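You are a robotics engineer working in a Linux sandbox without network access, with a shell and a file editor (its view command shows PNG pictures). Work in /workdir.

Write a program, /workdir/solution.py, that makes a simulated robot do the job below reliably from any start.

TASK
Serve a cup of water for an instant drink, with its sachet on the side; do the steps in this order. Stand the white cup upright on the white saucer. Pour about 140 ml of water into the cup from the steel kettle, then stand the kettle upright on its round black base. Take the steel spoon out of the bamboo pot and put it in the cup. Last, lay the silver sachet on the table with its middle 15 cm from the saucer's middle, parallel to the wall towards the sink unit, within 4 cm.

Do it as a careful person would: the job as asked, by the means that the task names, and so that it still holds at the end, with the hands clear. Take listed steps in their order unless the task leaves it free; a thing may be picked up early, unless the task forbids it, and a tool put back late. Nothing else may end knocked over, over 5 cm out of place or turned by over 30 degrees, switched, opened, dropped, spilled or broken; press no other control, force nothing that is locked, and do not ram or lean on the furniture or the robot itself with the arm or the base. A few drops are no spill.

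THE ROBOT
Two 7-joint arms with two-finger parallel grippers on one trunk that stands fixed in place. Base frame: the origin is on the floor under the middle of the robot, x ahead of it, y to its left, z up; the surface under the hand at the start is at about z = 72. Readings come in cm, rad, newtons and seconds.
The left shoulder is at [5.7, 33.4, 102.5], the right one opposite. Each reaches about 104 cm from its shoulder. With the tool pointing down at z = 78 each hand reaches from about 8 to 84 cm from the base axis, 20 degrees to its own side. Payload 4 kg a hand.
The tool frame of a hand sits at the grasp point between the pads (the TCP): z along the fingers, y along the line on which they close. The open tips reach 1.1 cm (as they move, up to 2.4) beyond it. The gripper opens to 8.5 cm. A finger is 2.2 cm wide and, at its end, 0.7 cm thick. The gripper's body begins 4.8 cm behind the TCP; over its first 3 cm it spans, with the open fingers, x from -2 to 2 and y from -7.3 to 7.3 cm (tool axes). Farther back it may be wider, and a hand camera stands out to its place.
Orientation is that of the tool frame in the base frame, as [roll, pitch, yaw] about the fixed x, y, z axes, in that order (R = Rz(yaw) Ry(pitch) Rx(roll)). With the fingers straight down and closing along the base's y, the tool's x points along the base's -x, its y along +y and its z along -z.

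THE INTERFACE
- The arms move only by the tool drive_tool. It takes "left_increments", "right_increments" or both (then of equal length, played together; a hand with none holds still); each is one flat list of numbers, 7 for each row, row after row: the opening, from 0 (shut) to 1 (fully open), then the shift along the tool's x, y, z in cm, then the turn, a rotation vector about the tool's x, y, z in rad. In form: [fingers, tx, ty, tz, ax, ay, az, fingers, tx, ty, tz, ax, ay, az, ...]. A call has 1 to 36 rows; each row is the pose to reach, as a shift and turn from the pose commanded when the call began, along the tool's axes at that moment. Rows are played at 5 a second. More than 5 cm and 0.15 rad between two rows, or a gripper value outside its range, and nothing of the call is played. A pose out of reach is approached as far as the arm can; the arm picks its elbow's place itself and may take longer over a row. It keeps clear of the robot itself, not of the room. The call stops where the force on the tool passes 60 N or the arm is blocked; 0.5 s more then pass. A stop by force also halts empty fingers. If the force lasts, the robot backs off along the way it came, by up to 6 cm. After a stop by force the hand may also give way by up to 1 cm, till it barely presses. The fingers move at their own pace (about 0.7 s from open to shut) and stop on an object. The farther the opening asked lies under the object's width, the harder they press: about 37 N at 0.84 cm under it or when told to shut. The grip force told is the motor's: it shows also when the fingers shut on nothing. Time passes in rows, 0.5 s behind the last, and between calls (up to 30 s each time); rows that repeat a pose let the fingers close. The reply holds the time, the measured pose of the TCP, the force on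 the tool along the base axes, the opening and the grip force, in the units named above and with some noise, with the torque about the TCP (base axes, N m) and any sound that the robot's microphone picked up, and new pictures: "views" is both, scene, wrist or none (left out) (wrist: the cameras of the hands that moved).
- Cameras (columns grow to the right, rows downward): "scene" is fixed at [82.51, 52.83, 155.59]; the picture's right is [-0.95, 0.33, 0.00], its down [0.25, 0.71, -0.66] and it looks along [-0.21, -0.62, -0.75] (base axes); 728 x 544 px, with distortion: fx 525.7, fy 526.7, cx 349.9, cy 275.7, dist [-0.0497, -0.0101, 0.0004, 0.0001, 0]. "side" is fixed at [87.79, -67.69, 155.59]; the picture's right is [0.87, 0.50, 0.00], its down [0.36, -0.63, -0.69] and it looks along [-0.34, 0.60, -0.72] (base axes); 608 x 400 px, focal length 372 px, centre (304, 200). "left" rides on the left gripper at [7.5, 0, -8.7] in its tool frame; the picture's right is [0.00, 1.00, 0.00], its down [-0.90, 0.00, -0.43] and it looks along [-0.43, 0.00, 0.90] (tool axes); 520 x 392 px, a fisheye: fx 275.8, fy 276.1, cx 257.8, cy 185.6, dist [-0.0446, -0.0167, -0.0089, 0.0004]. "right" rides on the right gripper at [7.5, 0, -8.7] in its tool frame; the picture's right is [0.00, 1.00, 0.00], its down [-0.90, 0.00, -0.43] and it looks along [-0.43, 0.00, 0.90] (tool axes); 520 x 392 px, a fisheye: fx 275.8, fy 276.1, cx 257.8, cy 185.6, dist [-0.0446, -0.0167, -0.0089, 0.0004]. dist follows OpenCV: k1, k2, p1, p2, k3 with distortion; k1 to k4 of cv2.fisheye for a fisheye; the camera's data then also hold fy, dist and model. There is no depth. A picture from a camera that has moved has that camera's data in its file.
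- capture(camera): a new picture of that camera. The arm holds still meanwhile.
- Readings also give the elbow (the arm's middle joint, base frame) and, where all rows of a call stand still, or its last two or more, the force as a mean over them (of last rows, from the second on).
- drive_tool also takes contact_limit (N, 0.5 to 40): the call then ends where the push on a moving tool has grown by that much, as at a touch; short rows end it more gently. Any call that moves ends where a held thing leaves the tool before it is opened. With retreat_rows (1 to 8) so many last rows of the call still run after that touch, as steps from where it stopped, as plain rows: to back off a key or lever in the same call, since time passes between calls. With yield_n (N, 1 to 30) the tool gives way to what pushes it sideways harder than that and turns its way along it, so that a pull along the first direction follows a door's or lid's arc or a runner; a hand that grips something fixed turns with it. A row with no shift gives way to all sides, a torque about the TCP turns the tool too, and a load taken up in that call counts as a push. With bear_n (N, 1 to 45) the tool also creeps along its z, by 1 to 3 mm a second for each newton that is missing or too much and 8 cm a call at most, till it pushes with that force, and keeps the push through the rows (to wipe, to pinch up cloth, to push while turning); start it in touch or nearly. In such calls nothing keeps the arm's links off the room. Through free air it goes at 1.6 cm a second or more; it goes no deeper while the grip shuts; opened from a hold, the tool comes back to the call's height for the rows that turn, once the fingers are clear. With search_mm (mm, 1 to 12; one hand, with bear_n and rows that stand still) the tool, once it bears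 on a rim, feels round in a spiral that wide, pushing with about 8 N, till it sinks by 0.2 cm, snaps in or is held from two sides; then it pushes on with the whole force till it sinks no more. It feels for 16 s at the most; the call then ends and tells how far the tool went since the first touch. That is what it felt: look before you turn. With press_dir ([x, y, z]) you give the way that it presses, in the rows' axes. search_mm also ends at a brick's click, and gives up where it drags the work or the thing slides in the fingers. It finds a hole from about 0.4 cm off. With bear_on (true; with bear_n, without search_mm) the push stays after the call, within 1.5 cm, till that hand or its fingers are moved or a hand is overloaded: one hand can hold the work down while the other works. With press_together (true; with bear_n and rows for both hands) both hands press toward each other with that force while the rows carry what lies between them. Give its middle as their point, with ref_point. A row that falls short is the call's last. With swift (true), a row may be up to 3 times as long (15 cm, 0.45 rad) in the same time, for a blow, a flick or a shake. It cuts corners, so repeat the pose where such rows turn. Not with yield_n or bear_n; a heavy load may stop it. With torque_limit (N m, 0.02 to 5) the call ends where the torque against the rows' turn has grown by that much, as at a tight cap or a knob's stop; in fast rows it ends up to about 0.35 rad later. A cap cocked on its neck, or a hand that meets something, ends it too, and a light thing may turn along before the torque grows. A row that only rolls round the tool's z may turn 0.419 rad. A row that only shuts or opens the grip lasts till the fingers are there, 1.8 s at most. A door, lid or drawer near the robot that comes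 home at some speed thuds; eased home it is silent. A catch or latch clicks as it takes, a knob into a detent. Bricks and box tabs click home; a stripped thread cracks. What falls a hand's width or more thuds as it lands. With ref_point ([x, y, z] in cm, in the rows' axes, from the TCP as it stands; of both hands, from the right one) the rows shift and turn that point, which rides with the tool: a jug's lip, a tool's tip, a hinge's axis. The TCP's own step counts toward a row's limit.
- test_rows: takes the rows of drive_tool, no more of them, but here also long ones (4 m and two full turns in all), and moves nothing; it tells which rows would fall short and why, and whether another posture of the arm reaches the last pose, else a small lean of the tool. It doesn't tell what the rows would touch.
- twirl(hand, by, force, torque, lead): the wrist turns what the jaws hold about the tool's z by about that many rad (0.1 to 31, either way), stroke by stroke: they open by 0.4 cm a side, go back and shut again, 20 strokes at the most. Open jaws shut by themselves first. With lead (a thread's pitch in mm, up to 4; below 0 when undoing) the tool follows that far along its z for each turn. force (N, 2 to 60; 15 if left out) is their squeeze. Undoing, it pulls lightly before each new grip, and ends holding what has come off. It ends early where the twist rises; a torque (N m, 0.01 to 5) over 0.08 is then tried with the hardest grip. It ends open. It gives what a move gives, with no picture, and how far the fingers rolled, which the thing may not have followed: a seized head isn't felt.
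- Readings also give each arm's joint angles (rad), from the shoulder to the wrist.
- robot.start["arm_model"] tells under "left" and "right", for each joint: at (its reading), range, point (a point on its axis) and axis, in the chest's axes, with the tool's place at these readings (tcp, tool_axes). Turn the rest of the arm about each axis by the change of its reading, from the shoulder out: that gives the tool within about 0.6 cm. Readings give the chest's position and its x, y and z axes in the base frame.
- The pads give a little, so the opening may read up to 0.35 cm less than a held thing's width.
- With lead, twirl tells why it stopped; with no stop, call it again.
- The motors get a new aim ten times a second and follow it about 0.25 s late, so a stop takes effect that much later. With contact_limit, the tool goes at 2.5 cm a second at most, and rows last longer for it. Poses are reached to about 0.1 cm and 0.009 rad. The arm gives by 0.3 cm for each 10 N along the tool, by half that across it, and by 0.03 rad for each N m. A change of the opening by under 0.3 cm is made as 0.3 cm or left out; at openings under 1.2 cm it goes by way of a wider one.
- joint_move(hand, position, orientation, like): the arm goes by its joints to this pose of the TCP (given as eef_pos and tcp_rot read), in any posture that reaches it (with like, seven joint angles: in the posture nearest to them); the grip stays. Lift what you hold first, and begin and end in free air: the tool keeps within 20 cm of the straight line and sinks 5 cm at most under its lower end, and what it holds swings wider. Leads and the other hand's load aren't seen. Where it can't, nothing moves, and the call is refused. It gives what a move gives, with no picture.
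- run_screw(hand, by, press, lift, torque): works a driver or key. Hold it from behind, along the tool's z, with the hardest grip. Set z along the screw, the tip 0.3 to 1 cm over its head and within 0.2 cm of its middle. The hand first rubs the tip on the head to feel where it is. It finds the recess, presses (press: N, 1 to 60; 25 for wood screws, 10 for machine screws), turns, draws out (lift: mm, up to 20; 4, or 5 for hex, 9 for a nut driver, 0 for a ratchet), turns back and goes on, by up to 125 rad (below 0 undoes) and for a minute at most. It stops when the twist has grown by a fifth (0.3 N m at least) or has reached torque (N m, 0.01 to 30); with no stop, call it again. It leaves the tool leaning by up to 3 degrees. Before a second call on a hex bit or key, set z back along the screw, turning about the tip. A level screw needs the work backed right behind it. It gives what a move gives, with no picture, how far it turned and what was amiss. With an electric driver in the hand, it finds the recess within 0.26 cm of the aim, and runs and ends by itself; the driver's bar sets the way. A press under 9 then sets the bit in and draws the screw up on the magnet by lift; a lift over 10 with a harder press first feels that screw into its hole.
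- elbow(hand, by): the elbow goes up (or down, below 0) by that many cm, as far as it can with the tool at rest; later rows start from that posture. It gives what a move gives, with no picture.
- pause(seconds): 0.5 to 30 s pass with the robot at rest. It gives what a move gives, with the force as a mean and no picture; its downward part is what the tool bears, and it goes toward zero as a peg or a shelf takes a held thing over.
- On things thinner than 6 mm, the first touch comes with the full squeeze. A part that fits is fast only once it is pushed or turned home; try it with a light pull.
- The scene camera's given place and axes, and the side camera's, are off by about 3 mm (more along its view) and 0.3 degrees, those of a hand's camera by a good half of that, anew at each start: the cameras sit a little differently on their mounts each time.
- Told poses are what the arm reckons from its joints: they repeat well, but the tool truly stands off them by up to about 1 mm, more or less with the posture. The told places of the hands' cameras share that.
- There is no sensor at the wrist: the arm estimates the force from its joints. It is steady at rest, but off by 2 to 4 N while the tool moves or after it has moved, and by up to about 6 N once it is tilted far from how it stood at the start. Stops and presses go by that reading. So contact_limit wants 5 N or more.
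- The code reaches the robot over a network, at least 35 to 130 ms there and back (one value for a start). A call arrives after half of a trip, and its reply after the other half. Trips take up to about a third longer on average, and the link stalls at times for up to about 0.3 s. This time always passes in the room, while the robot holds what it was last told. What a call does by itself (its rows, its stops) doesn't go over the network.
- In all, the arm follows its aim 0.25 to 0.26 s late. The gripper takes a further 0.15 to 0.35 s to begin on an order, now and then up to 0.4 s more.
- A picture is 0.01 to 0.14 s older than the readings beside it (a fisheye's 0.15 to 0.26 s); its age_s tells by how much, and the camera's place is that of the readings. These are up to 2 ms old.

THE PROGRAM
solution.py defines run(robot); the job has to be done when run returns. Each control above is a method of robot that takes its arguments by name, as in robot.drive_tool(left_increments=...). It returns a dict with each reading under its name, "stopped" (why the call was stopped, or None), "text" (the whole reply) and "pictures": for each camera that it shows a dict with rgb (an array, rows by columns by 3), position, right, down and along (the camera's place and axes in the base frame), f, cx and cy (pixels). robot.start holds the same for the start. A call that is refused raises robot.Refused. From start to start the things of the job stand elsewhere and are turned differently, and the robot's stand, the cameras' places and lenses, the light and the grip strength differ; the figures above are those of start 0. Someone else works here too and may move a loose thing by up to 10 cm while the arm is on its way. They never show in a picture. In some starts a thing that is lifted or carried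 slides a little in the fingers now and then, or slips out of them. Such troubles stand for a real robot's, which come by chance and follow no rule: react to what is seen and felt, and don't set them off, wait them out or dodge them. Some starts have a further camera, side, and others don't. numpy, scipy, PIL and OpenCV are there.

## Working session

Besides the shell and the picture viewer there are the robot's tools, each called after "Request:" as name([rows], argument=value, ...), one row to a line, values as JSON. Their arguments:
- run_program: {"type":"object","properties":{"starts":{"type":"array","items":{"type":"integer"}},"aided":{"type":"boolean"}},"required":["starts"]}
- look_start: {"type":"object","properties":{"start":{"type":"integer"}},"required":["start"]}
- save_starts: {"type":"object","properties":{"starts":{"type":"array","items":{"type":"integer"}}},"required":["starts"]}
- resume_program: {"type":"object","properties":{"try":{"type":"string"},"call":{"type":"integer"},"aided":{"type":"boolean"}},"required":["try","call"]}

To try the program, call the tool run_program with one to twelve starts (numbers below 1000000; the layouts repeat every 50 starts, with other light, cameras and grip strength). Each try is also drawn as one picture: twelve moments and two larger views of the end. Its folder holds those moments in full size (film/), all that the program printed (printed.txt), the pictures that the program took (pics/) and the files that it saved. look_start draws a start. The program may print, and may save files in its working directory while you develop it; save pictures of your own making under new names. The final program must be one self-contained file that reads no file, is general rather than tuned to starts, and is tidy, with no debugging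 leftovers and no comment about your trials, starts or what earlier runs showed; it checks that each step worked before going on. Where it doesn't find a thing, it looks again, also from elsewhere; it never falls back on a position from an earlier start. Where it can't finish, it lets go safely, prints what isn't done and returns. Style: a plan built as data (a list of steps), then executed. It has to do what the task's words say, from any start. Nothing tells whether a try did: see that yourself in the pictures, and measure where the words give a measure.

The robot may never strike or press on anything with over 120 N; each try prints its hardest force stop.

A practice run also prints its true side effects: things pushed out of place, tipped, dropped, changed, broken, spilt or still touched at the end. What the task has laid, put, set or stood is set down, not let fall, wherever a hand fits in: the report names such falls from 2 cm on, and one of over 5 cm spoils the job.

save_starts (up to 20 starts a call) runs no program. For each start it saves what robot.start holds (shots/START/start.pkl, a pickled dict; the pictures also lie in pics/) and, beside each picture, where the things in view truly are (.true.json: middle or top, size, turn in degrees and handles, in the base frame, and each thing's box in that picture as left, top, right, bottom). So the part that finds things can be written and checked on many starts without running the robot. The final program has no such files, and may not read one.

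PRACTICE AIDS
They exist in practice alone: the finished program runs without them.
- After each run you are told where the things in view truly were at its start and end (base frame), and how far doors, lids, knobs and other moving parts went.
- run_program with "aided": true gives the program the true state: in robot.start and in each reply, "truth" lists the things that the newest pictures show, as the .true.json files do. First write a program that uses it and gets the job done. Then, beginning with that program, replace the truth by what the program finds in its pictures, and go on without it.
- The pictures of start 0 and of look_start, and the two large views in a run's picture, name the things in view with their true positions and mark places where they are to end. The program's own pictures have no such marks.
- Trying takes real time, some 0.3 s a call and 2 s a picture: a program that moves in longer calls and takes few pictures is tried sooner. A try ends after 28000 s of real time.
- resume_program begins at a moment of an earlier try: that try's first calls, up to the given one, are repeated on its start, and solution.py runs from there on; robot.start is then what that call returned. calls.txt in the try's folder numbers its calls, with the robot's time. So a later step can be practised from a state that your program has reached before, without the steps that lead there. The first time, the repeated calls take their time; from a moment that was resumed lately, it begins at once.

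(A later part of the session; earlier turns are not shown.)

View /tmp/v.png

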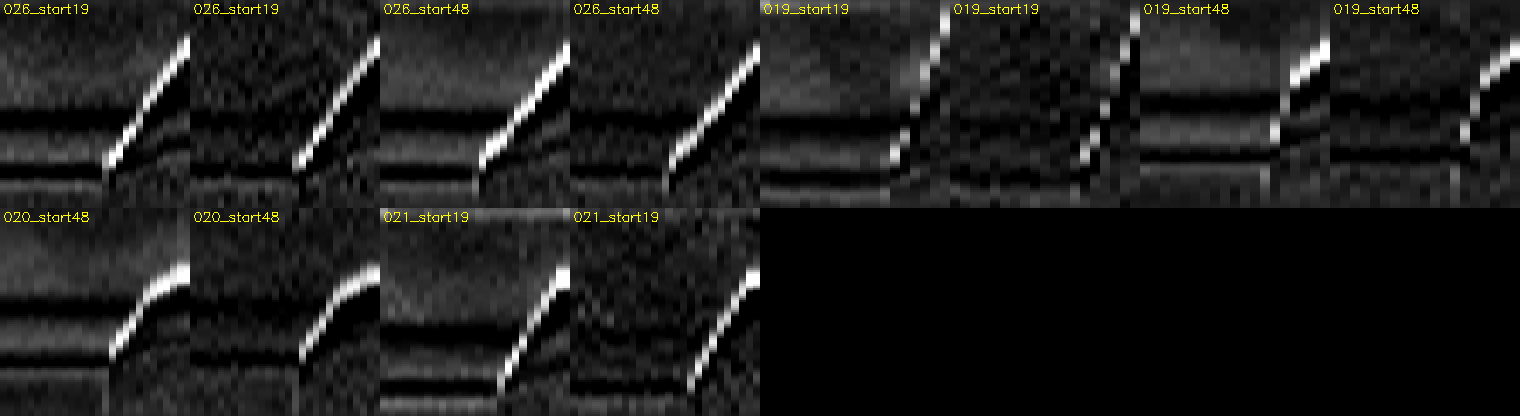

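```bash
cd /workdir && wc -l src/*.py dev/*
```

```text
    85 src/a_geometry.py
   303 src/b_arms.py
   181 src/c_vision.py
   675 src/d_job.py
     6 dev/build.sh
    34 dev/cam.py
    33 dev/e1.py
    42 dev/e10.py
    53 dev/e11.py
    16 dev/e12.py
    35 dev/e2.py
    29 dev/e3.py
    30 dev/e4.py
    47 dev/e5.py
    25 dev/e6.py
    37 dev/e7.py
     4 dev/e8.py
    27 dev/e9.py
    29 dev/env.py
   119 dev/hook.py
    16 dev/kin.py
     7 dev/ktest.py
   103 dev/lib.py
    96 dev/mock.py
     3 dev/mockall.sh
    13 dev/mont.py
    14 dev/sheet.py
     1 dev/steps
    11 dev/summ.py
    14 dev/t1.py
    10 dev/t2.py
    18 dev/t3.py
     5 dev/v.py
    24 dev/vtest.py
    16 dev/wview.py
    26 dev/x1.py
  2187 total
```

```bash
cd /workdir && cat src/a_geometry.py src/b_arms.py
```

```text
"""Serve a cup of water on its saucer, with a spoon in it and a drink sachet beside it.

Lengths are in cm and angles in rad. A pose is a pair (place, rotation matrix) in the base frame.
"""
from collections import namedtuple
from itertools import product

import cv2
import numpy as np
from scipy.spatial.transform import Rotation

TABLE = 72.0
TALLEST = 24.0  # nothing on the table stands higher
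UP = np.array([0.0, 0.0, 1.0])
DEG = np.pi / 180


class Trouble(Exception):
    """A step could not go on as planned."""


# ---------------------------------------------------------------- geometry

def unit(v):
    return np.asarray(v, float) / np.linalg.norm(v)


def toward(heading):
    return np.array([np.cos(heading), np.sin(heading), 0.0])


def heading_of(v):
    return np.arctan2(v[1], v[0])


def wrap(angle):
    return (angle + np.pi) % (2 * np.pi) - np.pi


def apart(a, b):
    return np.hypot(a[0] - b[0], a[1] - b[1])


def turn(vector):
    return Rotation.from_rotvec(vector).as_matrix()


def turn_vector(matrix):
    return Rotation.from_matrix(matrix).as_rotvec()


def frame(z, x):
    """The rotation with this z axis, and its x axis as near to x as it can be."""
    z = unit(z)
    x = unit(x - np.dot(x, z) * z)
    return np.column_stack([x, np.cross(z, x), z])


def compose(a, b):
    return a[0] + a[1] @ b[0], a[1] @ b[1]


def inverse(pose):
    return -pose[1].T @ pose[0], pose[1].T


def raised(pose, height):
    return pose[0] + height * UP, pose[1]


def backed(pose, length):
    return pose[0] - length * pose[1][:, 2], pose[1]


def steps_between(a, b, shift, angle):
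    return max(1, int(np.ceil(max(np.linalg.norm(b[0] - a[0]) / shift,
                                  np.linalg.norm(turn_vector(a[1].T @ b[1])) / angle) - 1e-6)))


def between(a, b, count):
    """Even steps from pose a, which is left out, to pose b."""
    parts = np.arange(1, count + 1)[:, None] / count
    return list(zip(a[0] + parts * (b[0] - a[0]), a[1] @ turn(parts * turn_vector(a[1].T @ b[1]))))


# ---------------------------------------------------------------- arms

OPEN = 8.5
CAMERA = (np.array([7.5, 0.0, -8.7]), frame([-0.43, 0.0, 0.903], np.array([1.0, 0.0, 0.0])))
# Balls (x, y, z, radius) round the gripper's body, its camera and the wrist, in the tool frame.
WRIST_BALLS = np.array([[0, 0, -7.5, 2.9], [0, 0, -11.5, 4.3], [0, 0, -16, 4.7], [0, 0, -21, 4.7],
                        [0, 0, -26, 4.9], [0, 0, -31, 5.3], [7.3, 0, -10.2, 2.7], [-5, 0, -11, 2.5],
                        [6, 2.2, -17.5, 2.6], [6, -2.2, -17.5, 2.6]])
# Upright cylinders (x, y, radius, top) round the robot's own stand.
STAND = [(0, 0, 4, 200), (6, 33, 5.5, 108), (6, -33, 5.5, 108)] + [(4, y, 13, 74) for y in range(-36, 37, 9)]
SHELF = (23, 133)  # how far the wall shelf stands out, and the height of its underside
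HOME = np.array([-1.0, 0.4, -0.9, 1.55, 0.35, 1.4, 1.3])  # joint angles with the hand high and to its own side

Way = namedtuple('Way', 'cost poses label', defaults=[None])


def fingertip(opening):
    """How far the fingers' ends reach beyond the TCP."""
    return 2.35 - 1.25 * (opening / OPEN) ** 2.5


def finger_balls(opening):
    half = opening / 2
    side = [[0, half + 0.4, 0.6, 1.2], [0, half + 0.8, -1.5, 1.4], [0, half + 1.4, -3.8, 1.7],
            [0, 3.6 + 0.35 * half, -6.5, 2.1]]
    return np.vstack([side, np.multiply(side, [1, -1, 1, 1])])


def gap_to(posts, centres, radii):
    """The least gap between upright cylinders (x, y, radius, top) and each set of balls."""
    x, y, radius, top = np.array(posts, float).T
    side, above = np.hypot(centres[..., :1] - x, centres[..., 1:2] - y) - radius, centres[..., 2:] - top
    gap = np.hypot(np.maximum(side, 0), np.maximum(above, 0)) + np.minimum(np.maximum(side, above), 0)
    return (gap - radii[:, None]).min((1, 2))


class Chain:
    """Kinematics of one arm, for many postures at once."""

    def __init__(self, start, name):
        model, chest = start['arm_model'][name], np.array(start['chest position'])
        self.zero = np.array(model['at'])
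        self.points = np.array(model['point']) + chest
        self.axes = np.array([unit(axis) for axis in model['axis']])
        self.tcp = np.array(model['tcp']) + chest
        self.tool = Rotation.from_matrix(np.transpose(model['tool_axes'])).as_matrix()
        self.low, self.high = np.array(model['range']).T
        self.low[[1, 3, 5]] = -0.6, 0.25, 0.2  # keep away from a straight elbow and a straight wrist

    def forward(self, q):
        """Tool places and rotations, and the joints' points and axes."""
        rot, shift = np.tile(np.eye(3), (len(q), 1, 1)), np.zeros((len(q), 3))
        points, axes = np.empty((len(q), 7, 3)), np.empty((len(q), 7, 3))
        for i in range(7):
            points[:, i], axes[:, i] = rot @ self.points[i] + shift, rot @ self.axes[i]
            rot = rot @ turn(np.outer(q[:, i] - self.zero[i], self.axes[i]))
            shift = points[:, i] - rot @ self.points[i]
        return rot @ self.tcp + shift, rot @ self.tool, points, axes

    def approach(self, q, place, rot, rounds):
        """Least-motion steps toward a pose, as the arm's controller takes them; also the miss in cm."""
        for left in range(rounds, -1, -1):
            at, facing, points, axes = self.forward(q)
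            error = np.hstack([(place - at) / 100, turn_vector(rot @ facing.transpose(0, 2, 1))])
            if not left:
                return q, np.linalg.norm(error * [100, 100, 100, 30, 30, 30], axis=1)
            jac = np.concatenate([np.cross(axes, at[:, None] - points) / 100, axes], 2)
            for _ in range(2):
                gram = jac.transpose(0, 2, 1) @ jac + 2e-4 * np.eye(6)
                step = (jac @ np.linalg.solve(gram, error[..., None]))[..., 0]
                jac[((q <= self.low) & (step < 0)) | ((q >= self.high) & (step > 0))] = 0
            q = np.clip(q + step / np.maximum(1, np.abs(step).max(1, keepdims=True) / 0.4), self.low, self.high)

    def balls(self, q, on_tool):
        """Centres and radii of balls round the arm (the upper arm's come first) and round on_tool."""
        at, facing, points, _ = self.forward(q)
        parts = np.linspace(0, 1, 5)[None, :, None]
        shoulder, elbow, wrist = (points[:, i, None] for i in (1, 3, 5))
        links = [(shoulder + parts * (elbow - shoulder))[:, 2:], (elbow + parts * (wrist - elbow))[:, 1:4]]
        tool = at[:, None] + on_tool[:, :3] @ facing.transpose(0, 2, 1)
        return np.concatenate(links + [tool], 1), np.r_[[5.5] * 3, [5.0] * 3, on_tool[:, 3]]


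class Hand:
    """One arm with its gripper and camera: plans ways through the room and drives along them."""

    def __init__(self, robot, name, readings, room):
        self.robot, self.name, self.readings, self.room = robot, name, readings, room
        self.chain = Chain(robot.start, name)
        self.random = np.random.default_rng(0)
        self.other = None
        self.load = np.zeros((0, 4))
        self.asked, self.aim, self.taken_at = OPEN, self.pose, None

    def read(self, what):
        return np.array(self.readings[f'{self.name}_{what}'], float)

    @property
    def pose(self):
        return self.read('eef_pos'), Rotation.from_euler('xyz', self.read('tcp_rot')).as_matrix()

    @property
    def joints(self):
        return self.read('joint angles')

    @property
    def opening(self):
        return float(self.read('opening'))

    def call(self, control, **arguments):
        try:
            reply = getattr(self.robot, control)(**arguments)
        except self.robot.Refused as refusal:
            raise Trouble(f'{control} was refused: {refusal}') from None
        self.readings.update(reply)
        return reply

    def look(self):
        return Picture(self.call('capture', camera=self.name)['pictures'][self.name], self.pose, self.opening)

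    def wait(self, seconds):
        self.call('pause', seconds=float(seconds))

    # planning

    def clearance(self, q, near=(), taken=None, opening=OPEN, load=None):
        """The least gap to the room and the rest of the robot.

        Fingers and load may touch the things named in near, and the thing named by taken is left out.
        """
        load = self.load if load is None else load
        centres, radii = self.chain.balls(q, np.vstack([WRIST_BALLS, finger_balls(opening), load]))
        body = 6 + len(WRIST_BALLS)
        gaps = [gap_to(STAND, centres[:, 3:], radii[3:]) - 1, self.room.gap(centres, radii, (taken, *near)),
                self.room.gap(centres[:, :body], radii[:body], [taken]),
                (centres[..., 2] - radii)[:, :body if near or taken else None].min(1) - self.room.floor]
        theirs, sizes = self.other.chain.balls(self.other.joints[None],
                                               np.vstack([WRIST_BALLS, finger_balls(OPEN), self.other.load]))
        squares = (centres ** 2).sum(2)[..., None] + (theirs[0] ** 2).sum(1) - 2 * centres @ theirs[0].T
        gaps.append((np.sqrt(np.maximum(squares, 0)) - radii[:, None] - sizes).min((1, 2)) - 3)
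        return np.min(gaps, 0)

    def rate(self, q, paths, **room):
        """Follow paths (as many poses each) from the postures q: the cost of each, infinite if it can't be done."""
        counts = [max(steps_between(path[i], path[i + 1], 6, 0.25) for path in paths) for i in range(len(paths[0]) - 1)]
        fine = [[path[0]] + [pose for i, n in enumerate(counts) for pose in between(path[i], path[i + 1], n)]
                for path in paths]
        each = len(q) // len(paths)
        miss, gap, margin = np.zeros(len(q)), np.full(len(q), np.inf), np.full(len(q), np.inf)
        for poses in zip(*fine):
            place, rot = (np.repeat(part, each, 0) for part in zip(*poses))
            q, error = self.chain.approach(q, place, rot, 3)
            miss, gap = np.maximum(miss, error), np.minimum(gap, self.clearance(q, **room))
            margin = np.minimum(margin, np.minimum(q - self.chain.low, self.chain.high - q).min(1))
        cost = 0.5 * np.maximum(0, 3 - gap) ** 2 + 25 * np.maximum(0, 0.3 - margin) ** 2
        return np.where((miss < 0.3) & (gap > 0.2), cost, np.inf)

    def rank(self, ways, **room):
        """Triples (cost, way, first posture) of the ways that the arm can follow, the best first."""
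        ways = [way for way in ways if np.isfinite(way.cost)]
        if not ways:
            return []
        tries = max(6, 240 // len(ways))
        seeds = self.random.uniform([-1.6, 0.1, -2.0, 0.8, -1, 0.8, -2.7], [0.6, 1.8, 0.6, 2.0, 1, 1.8, 2.7], (len(ways), tries, 7))
        seeds[:, 0] = self.joints
        place, rot = (np.repeat(part, tries, 0) for part in zip(*(way.poses[0] for way in ways)))
        q = self.chain.approach(np.clip(seeds.reshape(-1, 7), self.chain.low, self.chain.high), place, rot, 25)[0]
        cost = self.rate(q, [way.poses for way in ways], **room) + np.repeat([way.cost for way in ways], tries)
        cost += 0.25 * np.linalg.norm(q - self.joints, axis=1)
        return [(cost[i], ways[i // tries], q[i]) for i in np.argsort(cost) if np.isfinite(cost[i])]

    def route(self, goal):
        """Postures that lead to the goal along clear straight lines in joint space, or None."""
        start = self.joints
        need = min(2.0, self.clearance(np.array([start, goal])).min() - 0.3)
        parts = np.linspace(0, 1, 16)[:, None]
        spread = self.random.normal(0, 1, (150, 7)) * self.random.uniform(0.1, 0.7, (150, 1))
        vias = np.clip((start + goal) / 2 + spread, self.chain.low + 0.1, self.chain.high - 0.1)
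        vias = sorted(vias, key=lambda via: np.linalg.norm(via - start) + np.linalg.norm(goal - via))
        for via in [(start + goal) / 2] + vias:
            line = np.vstack([start + parts * (via - start), via + parts * (goal - via)])
            if self.clearance(line).min() > need:
                return [via, goal]
        return None

    def begin(self, ways, **room):
        """Go by the joints to the first pose of the best way, and return that way."""
        for _, way, q in self.rank(ways, **room)[:6]:
            route = self.route(q)
            if route:
                self.travel(route)
                self.follow([way.poses[0]])
                return way
        raise Trouble(f'the {self.name} arm finds no clear way')

    def choose(self, ways, **room):
        """The best of the ways that lead on from the present pose."""
        costs = self.rate(np.tile(self.joints, (len(ways), 1)), [[self.aim] + way.poses for way in ways], **room)
        costs += [way.cost for way in ways]
        if not np.isfinite(costs.min()):
            raise Trouble(f'the {self.name} arm finds no clear way on')
        return ways[int(np.argmin(costs))]

    # moving

    def set_joints(self, q):
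        place, rot = (part[0] for part in self.chain.forward(q[None])[:2])
        reply = self.call('joint_move', hand=self.name, position=place.tolist(), like=q.tolist(),
                          orientation=Rotation.from_matrix(rot).as_euler('xyz').tolist())
        self.aim = self.pose
        if reply['stopped']:
            raise Trouble(f'the {self.name} arm was stopped on its way')

    def travel(self, route):
        """Drive the tool along the route if the arm would keep near its postures, else move the joints themselves."""
        ends = [self.joints] + route
        line = np.vstack([np.linspace(a, b, 2 + int(np.abs(b - a).max() / 0.05))[1:] for a, b in zip(ends, route)])
        poses, kept = list(zip(*self.chain.forward(line)[:2])), [self.aim]
        for pose, then in zip(poses, poses[1:]):
            if steps_between(kept[-1], then, 4.5, 0.14) > 1:
                kept.append(pose)
        kept = kept[1:] + poses[-1:]
        track = [self.joints[None]]
        for pose in kept:
            track.append(self.chain.approach(track[-1], *pose, 4)[0])
        track = np.vstack(track)
        if (np.abs(track[-1] - route[-1]).max() < 0.7 and np.abs(np.diff(track, axis=0)).max() < 0.4
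                and self.clearance(track).min() > min(1.5, self.clearance(line).min() - 0.3)):
            self.follow(kept, 4.6, 0.145)
            route = route[-1:]
        for goal in route:
            change = np.abs(goal - self.joints).max()
            if change > 0.15:
                for q in np.linspace(self.joints, goal, 2 + int(change))[1:]:
                    self.set_joints(q)

    def drive(self, rows, **options):
        """Play rows (pose, opening) in one call. Returns why it stopped, or None."""
        to_tool, numbers = inverse(self.aim), []
        for pose, opening in rows:
            shift, rot = compose(to_tool, pose)
            numbers += [min(1.0, max(0.0, opening / OPEN)), *shift, *turn_vector(rot)]
        stopped = self.call('drive_tool', **{f'{self.name}_increments': [float(n) for n in numbers]}, **options)['stopped']
        self.aim, self.asked = rows[-1]
        if stopped or steps_between(self.aim, self.pose, 1.2, 0.15) > 1:
            self.aim = self.pose
            return stopped or 'fell short'
        return None

    def rows(self, poses, shift, angle, opening=None):
        opening = self.asked if opening is None else opening
        return [(pose, opening) for a, b in zip([self.aim] + poses, poses)
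                for pose in between(a, b, steps_between(a, b, shift, angle))]

    def follow(self, poses, shift=3.0, angle=0.1, opening=None):
        """Move the tool through the poses, in steps of at most shift and angle."""
        rows = self.rows(poses, shift, angle, opening)
        for first in range(0, len(rows), 36):
            stopped = self.drive(rows[first:first + 36])
            if stopped:
                raise Trouble(f'{self.name} hand: {stopped}')

    def feel(self, pose, shift, limit=6):
        """Move gently toward the pose; True if something was touched on the way."""
        return bool(self.drive(self.rows([pose], shift, 0.04)[:36], contact_limit=limit))

    def enclose(self, pose):
        """Bring the open fingers round a thing."""
        if self.feel(pose, 0.8, 8) and np.linalg.norm(self.pose[0] - pose[0]) > 0.5:
            raise Trouble(f'the {self.name} fingers met something')

    def grip(self, opening):
        self.drive([(self.aim, opening)])

    def squeeze(self, opening, thinnest, thickest):
        self.grip(opening)
        if not thinnest < self.opening < thickest:
            raise Trouble(f'the {self.name} fingers closed to {self.opening:.1f} cm')
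        self.taken_at = self.aim

    def release(self, opening):
        self.grip(opening)
        self.taken_at = None

    def let_go(self):
        """Put what the fingers still hold back where they took it, and draw the hand away."""
        if self.taken_at and self.opening > 0.25 and self.read('gripper_force') > 1:
            lift = max(2.0, self.aim[0][2] - self.taken_at[0][2])
            self.follow([raised(self.aim, 1), raised(self.taken_at, lift + 1), raised(self.taken_at, 2)], 2)
            self.feel(self.taken_at, 0.3)
        self.release(min(OPEN, self.opening + 2))
        if self.aim[0][2] < TABLE + TALLEST:
            self.drive(self.rows([backed(self.aim, 7), raised(backed(self.aim, 7), 4)], 1.5, 0.1))

    def go_home(self):
        if np.abs(self.joints - HOME).max() < 0.2:
            return
        route = self.route(HOME)
        if not route:
            raise Trouble(f'the {self.name} arm finds no clear way home')
        self.travel(route)
```

```bash
cd /workdir && cat src/c_vision.py
```

```text
# ---------------------------------------------------------------- seeing

Thing = namedtuple('Thing', 'place heading', defaults=[0.0])  # the middle of its foot, and the way its x axis points
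# Points in a thing's frame where a cue holds. With normals they lie on an outline, outside which it does not hold.
Part = namedtuple('Part', 'cue weight points normals', defaults=[None])

CUP_INSIDE = np.array([[1.2, 3.0], [1.5, 3.25], [2.0, 3.5], [3.0, 3.85], [4.5, 4.12], [6.0, 4.25]])  # height, radius


def ring(centre, radii, heights, angles):
    """Points on circles about an upright axis: one row for each radius and height, one column for each angle."""
    radii, heights = np.broadcast_arrays(radii, heights)
    outward = np.stack([np.cos(angles), np.sin(angles), 0 * angles], -1)
    return centre + radii[:, None, None] * outward + heights[:, None, None] * UP


def circle(radius, height, count=24):
    outward = ring(0, [1.0], [0.0], np.arange(count) * 2 * np.pi / count)[0]
    return radius * outward + height * UP, outward


def sides(*corners, count=8, to_left=np.array([0.0, 0.0, 1.0])):
    """Points and normals along a line through the corners on a thing's left side, and along its mirror image."""
    corners = np.array(corners, float)
    at = np.linspace(0, len(corners) - 1, 2 * count + 1)[1::2]
    steps = np.diff(corners, axis=0)[at.astype(int)]
    points, normals = corners[at.astype(int)] + steps * (at % 1)[:, None], np.cross(to_left, steps)
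    normals /= np.linalg.norm(normals, axis=1, keepdims=True)
    return np.vstack([points, points * [1, -1, 1]]), np.vstack([normals, normals * [1, -1, 1]])


# How each thing looks from above.
LOOKS = {
    'saucer': [Part('pale', 4, *circle(7.4, 1.8)), Part('pale', 1, circle(3.5, 1, 8)[0])],
    'cup': [Part('pale', 4, *circle(4.8, 5.8)), Part('pale', 1, circle(2, 5, 8)[0]),
            Part('pale', 1.5, *sides([5.4, 0.6, 4.9], [7.1, 0.6, 4.9], count=3))],
    'rim': [Part('light', 2, circle(4.45, 5.9, 48)[0]), Part('shade', 1, circle(3.98, 5.9, 48)[0]),
            Part('shade', 1, circle(4.92, 5.9, 48)[0])],
    'kettle': [Part('black', 3, *circle(5.75, 20.3)), Part('black', 0.5, circle(3, 20.6, 8)[0]),
               Part('black', 3.5, *sides([7, 1.6, 20.6], [12.6, 1.6, 20.6], count=5)),
               Part('black', 1.5, *sides([-8, 0.4, 19.9], [-5.3, 2.6, 20.1], count=3))],
    'base': [Part('black', 4, *circle(9.5, 1.5)), Part('black', 1, circle(4.5, 1.6, 8)[0])],
    'pot': [Part('dark', 4, *circle(3.55, 10)), Part('dark', 1, circle(1.5, 10, 8)[0])],
    'mug': [Part('green', 1, circle(3.2, 2, 8)[0]), Part('green', 1, circle(3.2, 5, 8)[0])],
    'sachet': [Part('pale', 0.5, *circle(3.9, 0.5)), Part('pale', 1, circle(1.8, 0.8, 8)[0]),
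               Part('pale', 4, *sides([-3.25, 0, 0.5], [-3.25, 4.1, 0.5], [0, 4.1, 0.5], [3.25, 4.1, 0.5],
                                      [3.25, 0, 0.5], count=12))],
    'leaning spoon': [Part('bare', 1, *sides([-2.8, 0.75, 1.0], [2.2, 0.3, 8.5])),
                      Part('grey', 1, *sides([5.2, 1.8, 12.8], [6.2, 1.4, 14.4], [6.8, 0, 15.1], count=4))],
    'spoon': [Part('grey', 1, *sides([-8.6, 0.7, 0.4], [2.6, 0.3, 1], count=10)),
              Part('grey', 1, *sides([3.2, 0.5, 1], [4.4, 1.5, 1], [6, 1.8, 1], [7.8, 1.3, 1], [8.8, 0, 1], count=8))],
    'stirring spoon': [Part('grey', 1, *sides([7.6, 0.55, 8.4], [11.6, 0.7, 11.1]))],
}
ROUND = ('saucer', 'rim', 'base', 'pot', 'mug')


class Picture:
    """A hand camera's picture, and cues from -1 to 1 that tell the things from the wooden table."""

    def __init__(self, data, tool, opening):
        self.data = data
        self.rgb = np.asarray(data['rgb'], np.float32)
        self.eye = np.array(data['position'], float)
        self.axes = np.array([data['right'], data['down'], data['along']], float)
        self.clear = self.beside_fingers(tool, opening)
        red, green, blue = np.moveaxis(cv2.GaussianBlur(self.rgb, (0, 0), 0.8) + 5, -1, 0)
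        warm, tint, light = np.log(red / blue), np.log(green / red), red + green + blue
        lit = self.clear & (light > 0.6 * np.median(light[self.clear]))
        wood = lit & (warm > np.percentile(warm[lit], 80) - 0.2)
        warm, tint, light = warm - np.median(warm[wood]), tint - np.median(tint[wood]), light / np.median(light[wood])
        grey, bright = (-0.29 - warm) / 0.12, np.log(light / cv2.GaussianBlur(light, (0, 0), 5)) / 0.15
        cues = {'wood': np.minimum(-grey, (light - 0.3) / 0.1), 'grey': grey, 'light': bright, 'shade': -bright,
                'pale': np.minimum(np.minimum(grey, (light - 0.42) / 0.12), (0.3 - tint) / 0.08),
                'black': np.minimum(grey + 1, (0.55 - light) / 0.2), 'dark': (0.5 - light) / 0.15,
                'bare': (light - 0.2) / 0.1, 'green': np.minimum((tint - 0.35) / 0.1, (light - 0.2) / 0.1)}
        self.cues = {name: (np.clip(cue, -1, 1) * self.clear).astype(np.float32) for name, cue in cues.items()}

    def beside_fingers(self, tool, opening):
        """The pixels that show the room, not the gripper or the lens's dark corners."""
        height, width = self.rgb.shape[:2]
        half, tip = opening / 2, 2.7 - 1.3 * opening / OPEN
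        side = np.array([[2, 1, -4.2], [-1.3, half - 0.4, -2], [-1.3, half - 0.4, tip], [1.5, half - 0.4, tip],
                         [1.5, half + 1.4, tip], [1.8, half + 2.6, -1.5], [2.5, 8.5, -4.5]])
        line = self.project(tool[0] + np.vstack([side[::-1] * [1, -1, 1], side]) @ tool[1].T)
        clear = cv2.circle(np.zeros((height, width), np.uint8), (width // 2, height // 2), int(0.5 * width), 1, -1)
        return cv2.fillPoly(clear, [np.vstack([[0, height], line, [width, height]]).astype(np.int32)], 0) > 0

    def hide(self, points, cues=None):
        """Draw no conclusions from the part of the picture that these points span."""
        hull = cv2.convexHull(self.project(points).astype(np.int32))
        for name in cues or self.cues:
            cv2.fillConvexPoly(self.cues[name], hull, 0)

    def project(self, points):
        x, y, z = np.moveaxis((points - self.eye) @ self.axes.T, -1, 0)
        aside = np.hypot(x, y) + 1e-9
        angle = np.minimum(np.arctan2(aside, z), 1.35)
        scale = angle * np.polyval([*self.data['dist'][::-1], 1], angle ** 2) / aside
        return np.stack([self.data['cx'] + self.data['f'] * x * scale, self.data['cy'] + self.data['fy'] * y * scale], -1)

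    def sample(self, image, points):
        """The image's values at a two-dimensional array of points; 0 outside it."""
        return cv2.remap(image, self.project(points).astype(np.float32), None, cv2.INTER_LINEAR)

    def match(self, parts, places, headings, margin):
        """How well a thing at each of these places, so turned, agrees with the picture: from -1 to 1."""
        cos, sin = np.cos(headings)[:, None], np.sin(headings)[:, None]

        def mean(cue, points):
            x, y, z = points.T
            there = places[:, None] + np.stack([cos * x - sin * y, sin * x + cos * y, z + 0 * cos], -1)
            return self.sample(self.cues[cue], there).mean(1)

        scores = [mean(cue, points) if normals is None else
                  (mean(cue, points - margin * normals) - mean(cue, points + margin * normals)) / 2
                  for cue, _, points, normals in parts]
        return np.average(scores, 0, [part.weight for part in parts])


def agreement(pictures, parts, places, headings, margin):
    return sum(np.maximum(picture.match(parts, places, headings, margin), 0) ** 3 for picture in pictures) ** (1 / 3)


def spread(shifts, angles):
    x, y, angle = (part.ravel() for part in np.meshgrid(shifts, shifts, angles))
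    return np.c_[x, y, 0 * x], angle


def refine(pictures, look, guess):
    """The best match close to the guess, in ever finer steps: (thing, how well it agrees)."""
    (place, heading), steps = guess, np.arange(-3, 4)
    for step, margin, angle in ((0.45, 0.6, 0.09), (0.2, 0.35, 0.04), (0.07, 0.2, 0.012)):
        shifts, angles = spread(steps * step, [0] if look in ROUND else steps * angle)
        scores = agreement(pictures, LOOKS[look], place + shifts, heading + angles, margin)
        best = scores >= scores.max() - 0.004
        place, heading = place + shifts[best].mean(0), heading + angles[best].mean()
    return Thing(place, wrap(heading)), agreement(pictures, LOOKS[look], place[None], np.array([heading]), 0.45)[0]


def search(pictures, look, places):
    """The best match near any of these places, turned whichever way: (thing, how well it agrees)."""
    parts, turns = LOOKS[look], np.zeros(1) if look in ROUND else np.arange(24) * 15 * DEG
    if 'spoon' not in look:  # the other things' first two parts are round, which narrows the places down quickly
        places = places[np.argsort(-agreement(pictures, parts[:2], places, np.zeros(len(places)), 1.0))[:40]]
    scores = np.array([agreement(pictures, parts, places, np.full(len(places), heading), 0.9) for heading in turns])
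    found = []
    for _ in range(3):
        row, column = np.unravel_index(np.argmax(scores), scores.shape)
        found.append(refine(pictures, look, Thing(places[column], turns[row])))
        scores[np.ix_(np.abs(wrap(turns - turns[row])) < 0.6, np.linalg.norm(places - places[column], axis=1) < 3)] = 0
    return max(found, key=lambda match: match[1])


def table_span(pictures):
    """The x of the table's front edge and of the wall behind it."""
    xs, ys = np.arange(5, 135, 0.5), np.arange(-45, 40, 2.0)
    grid = np.stack(np.broadcast_arrays(xs[:, None], ys, TABLE), -1)
    wood = np.max([picture.sample(picture.cues['wood'], grid) for picture in pictures], 0)
    inside = np.cumsum((wood > 0.3).mean(1) - 0.35)
    wall = int(np.argmax(inside))
    return xs[np.argmin(inside[:wall + 1])], xs[wall]


def water_in(picture, empty, cup):
    """The millilitres in the cup, from the line round its far wall below which it has turned darker and bluer."""
    heights = np.arange(0.7, 5.9, 0.05)
    radii = np.interp(heights, *CUP_INSIDE.T)
    wall = ring(cup, radii, heights, heading_of(cup - picture.eye) + np.linspace(-1.1, 1.1, 60))
    edge = np.r_[-np.ones(6), 0, np.ones(6)][:, None] / 6

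    def edges(view):
        shade = (np.log(view.sample(view.rgb, wall) + 5) @ [2.3, -0.65, -0.65]).reshape(len(heights), -1, 5).mean(2)
        return cv2.filter2D(shade, -1, edge, borderType=cv2.BORDER_REPLICATE)

    score = np.clip(edges(picture) - np.maximum(edges(empty), 0), -0.03, 0.2).mean(1)
    line = int(np.argmax(score))
    if score[line] < 0.06:
        return 0.0
    return float(np.sum(np.pi * radii[:line] ** 2 * (heights[:line] > CUP_INSIDE[0, 0])) * 0.05)
```

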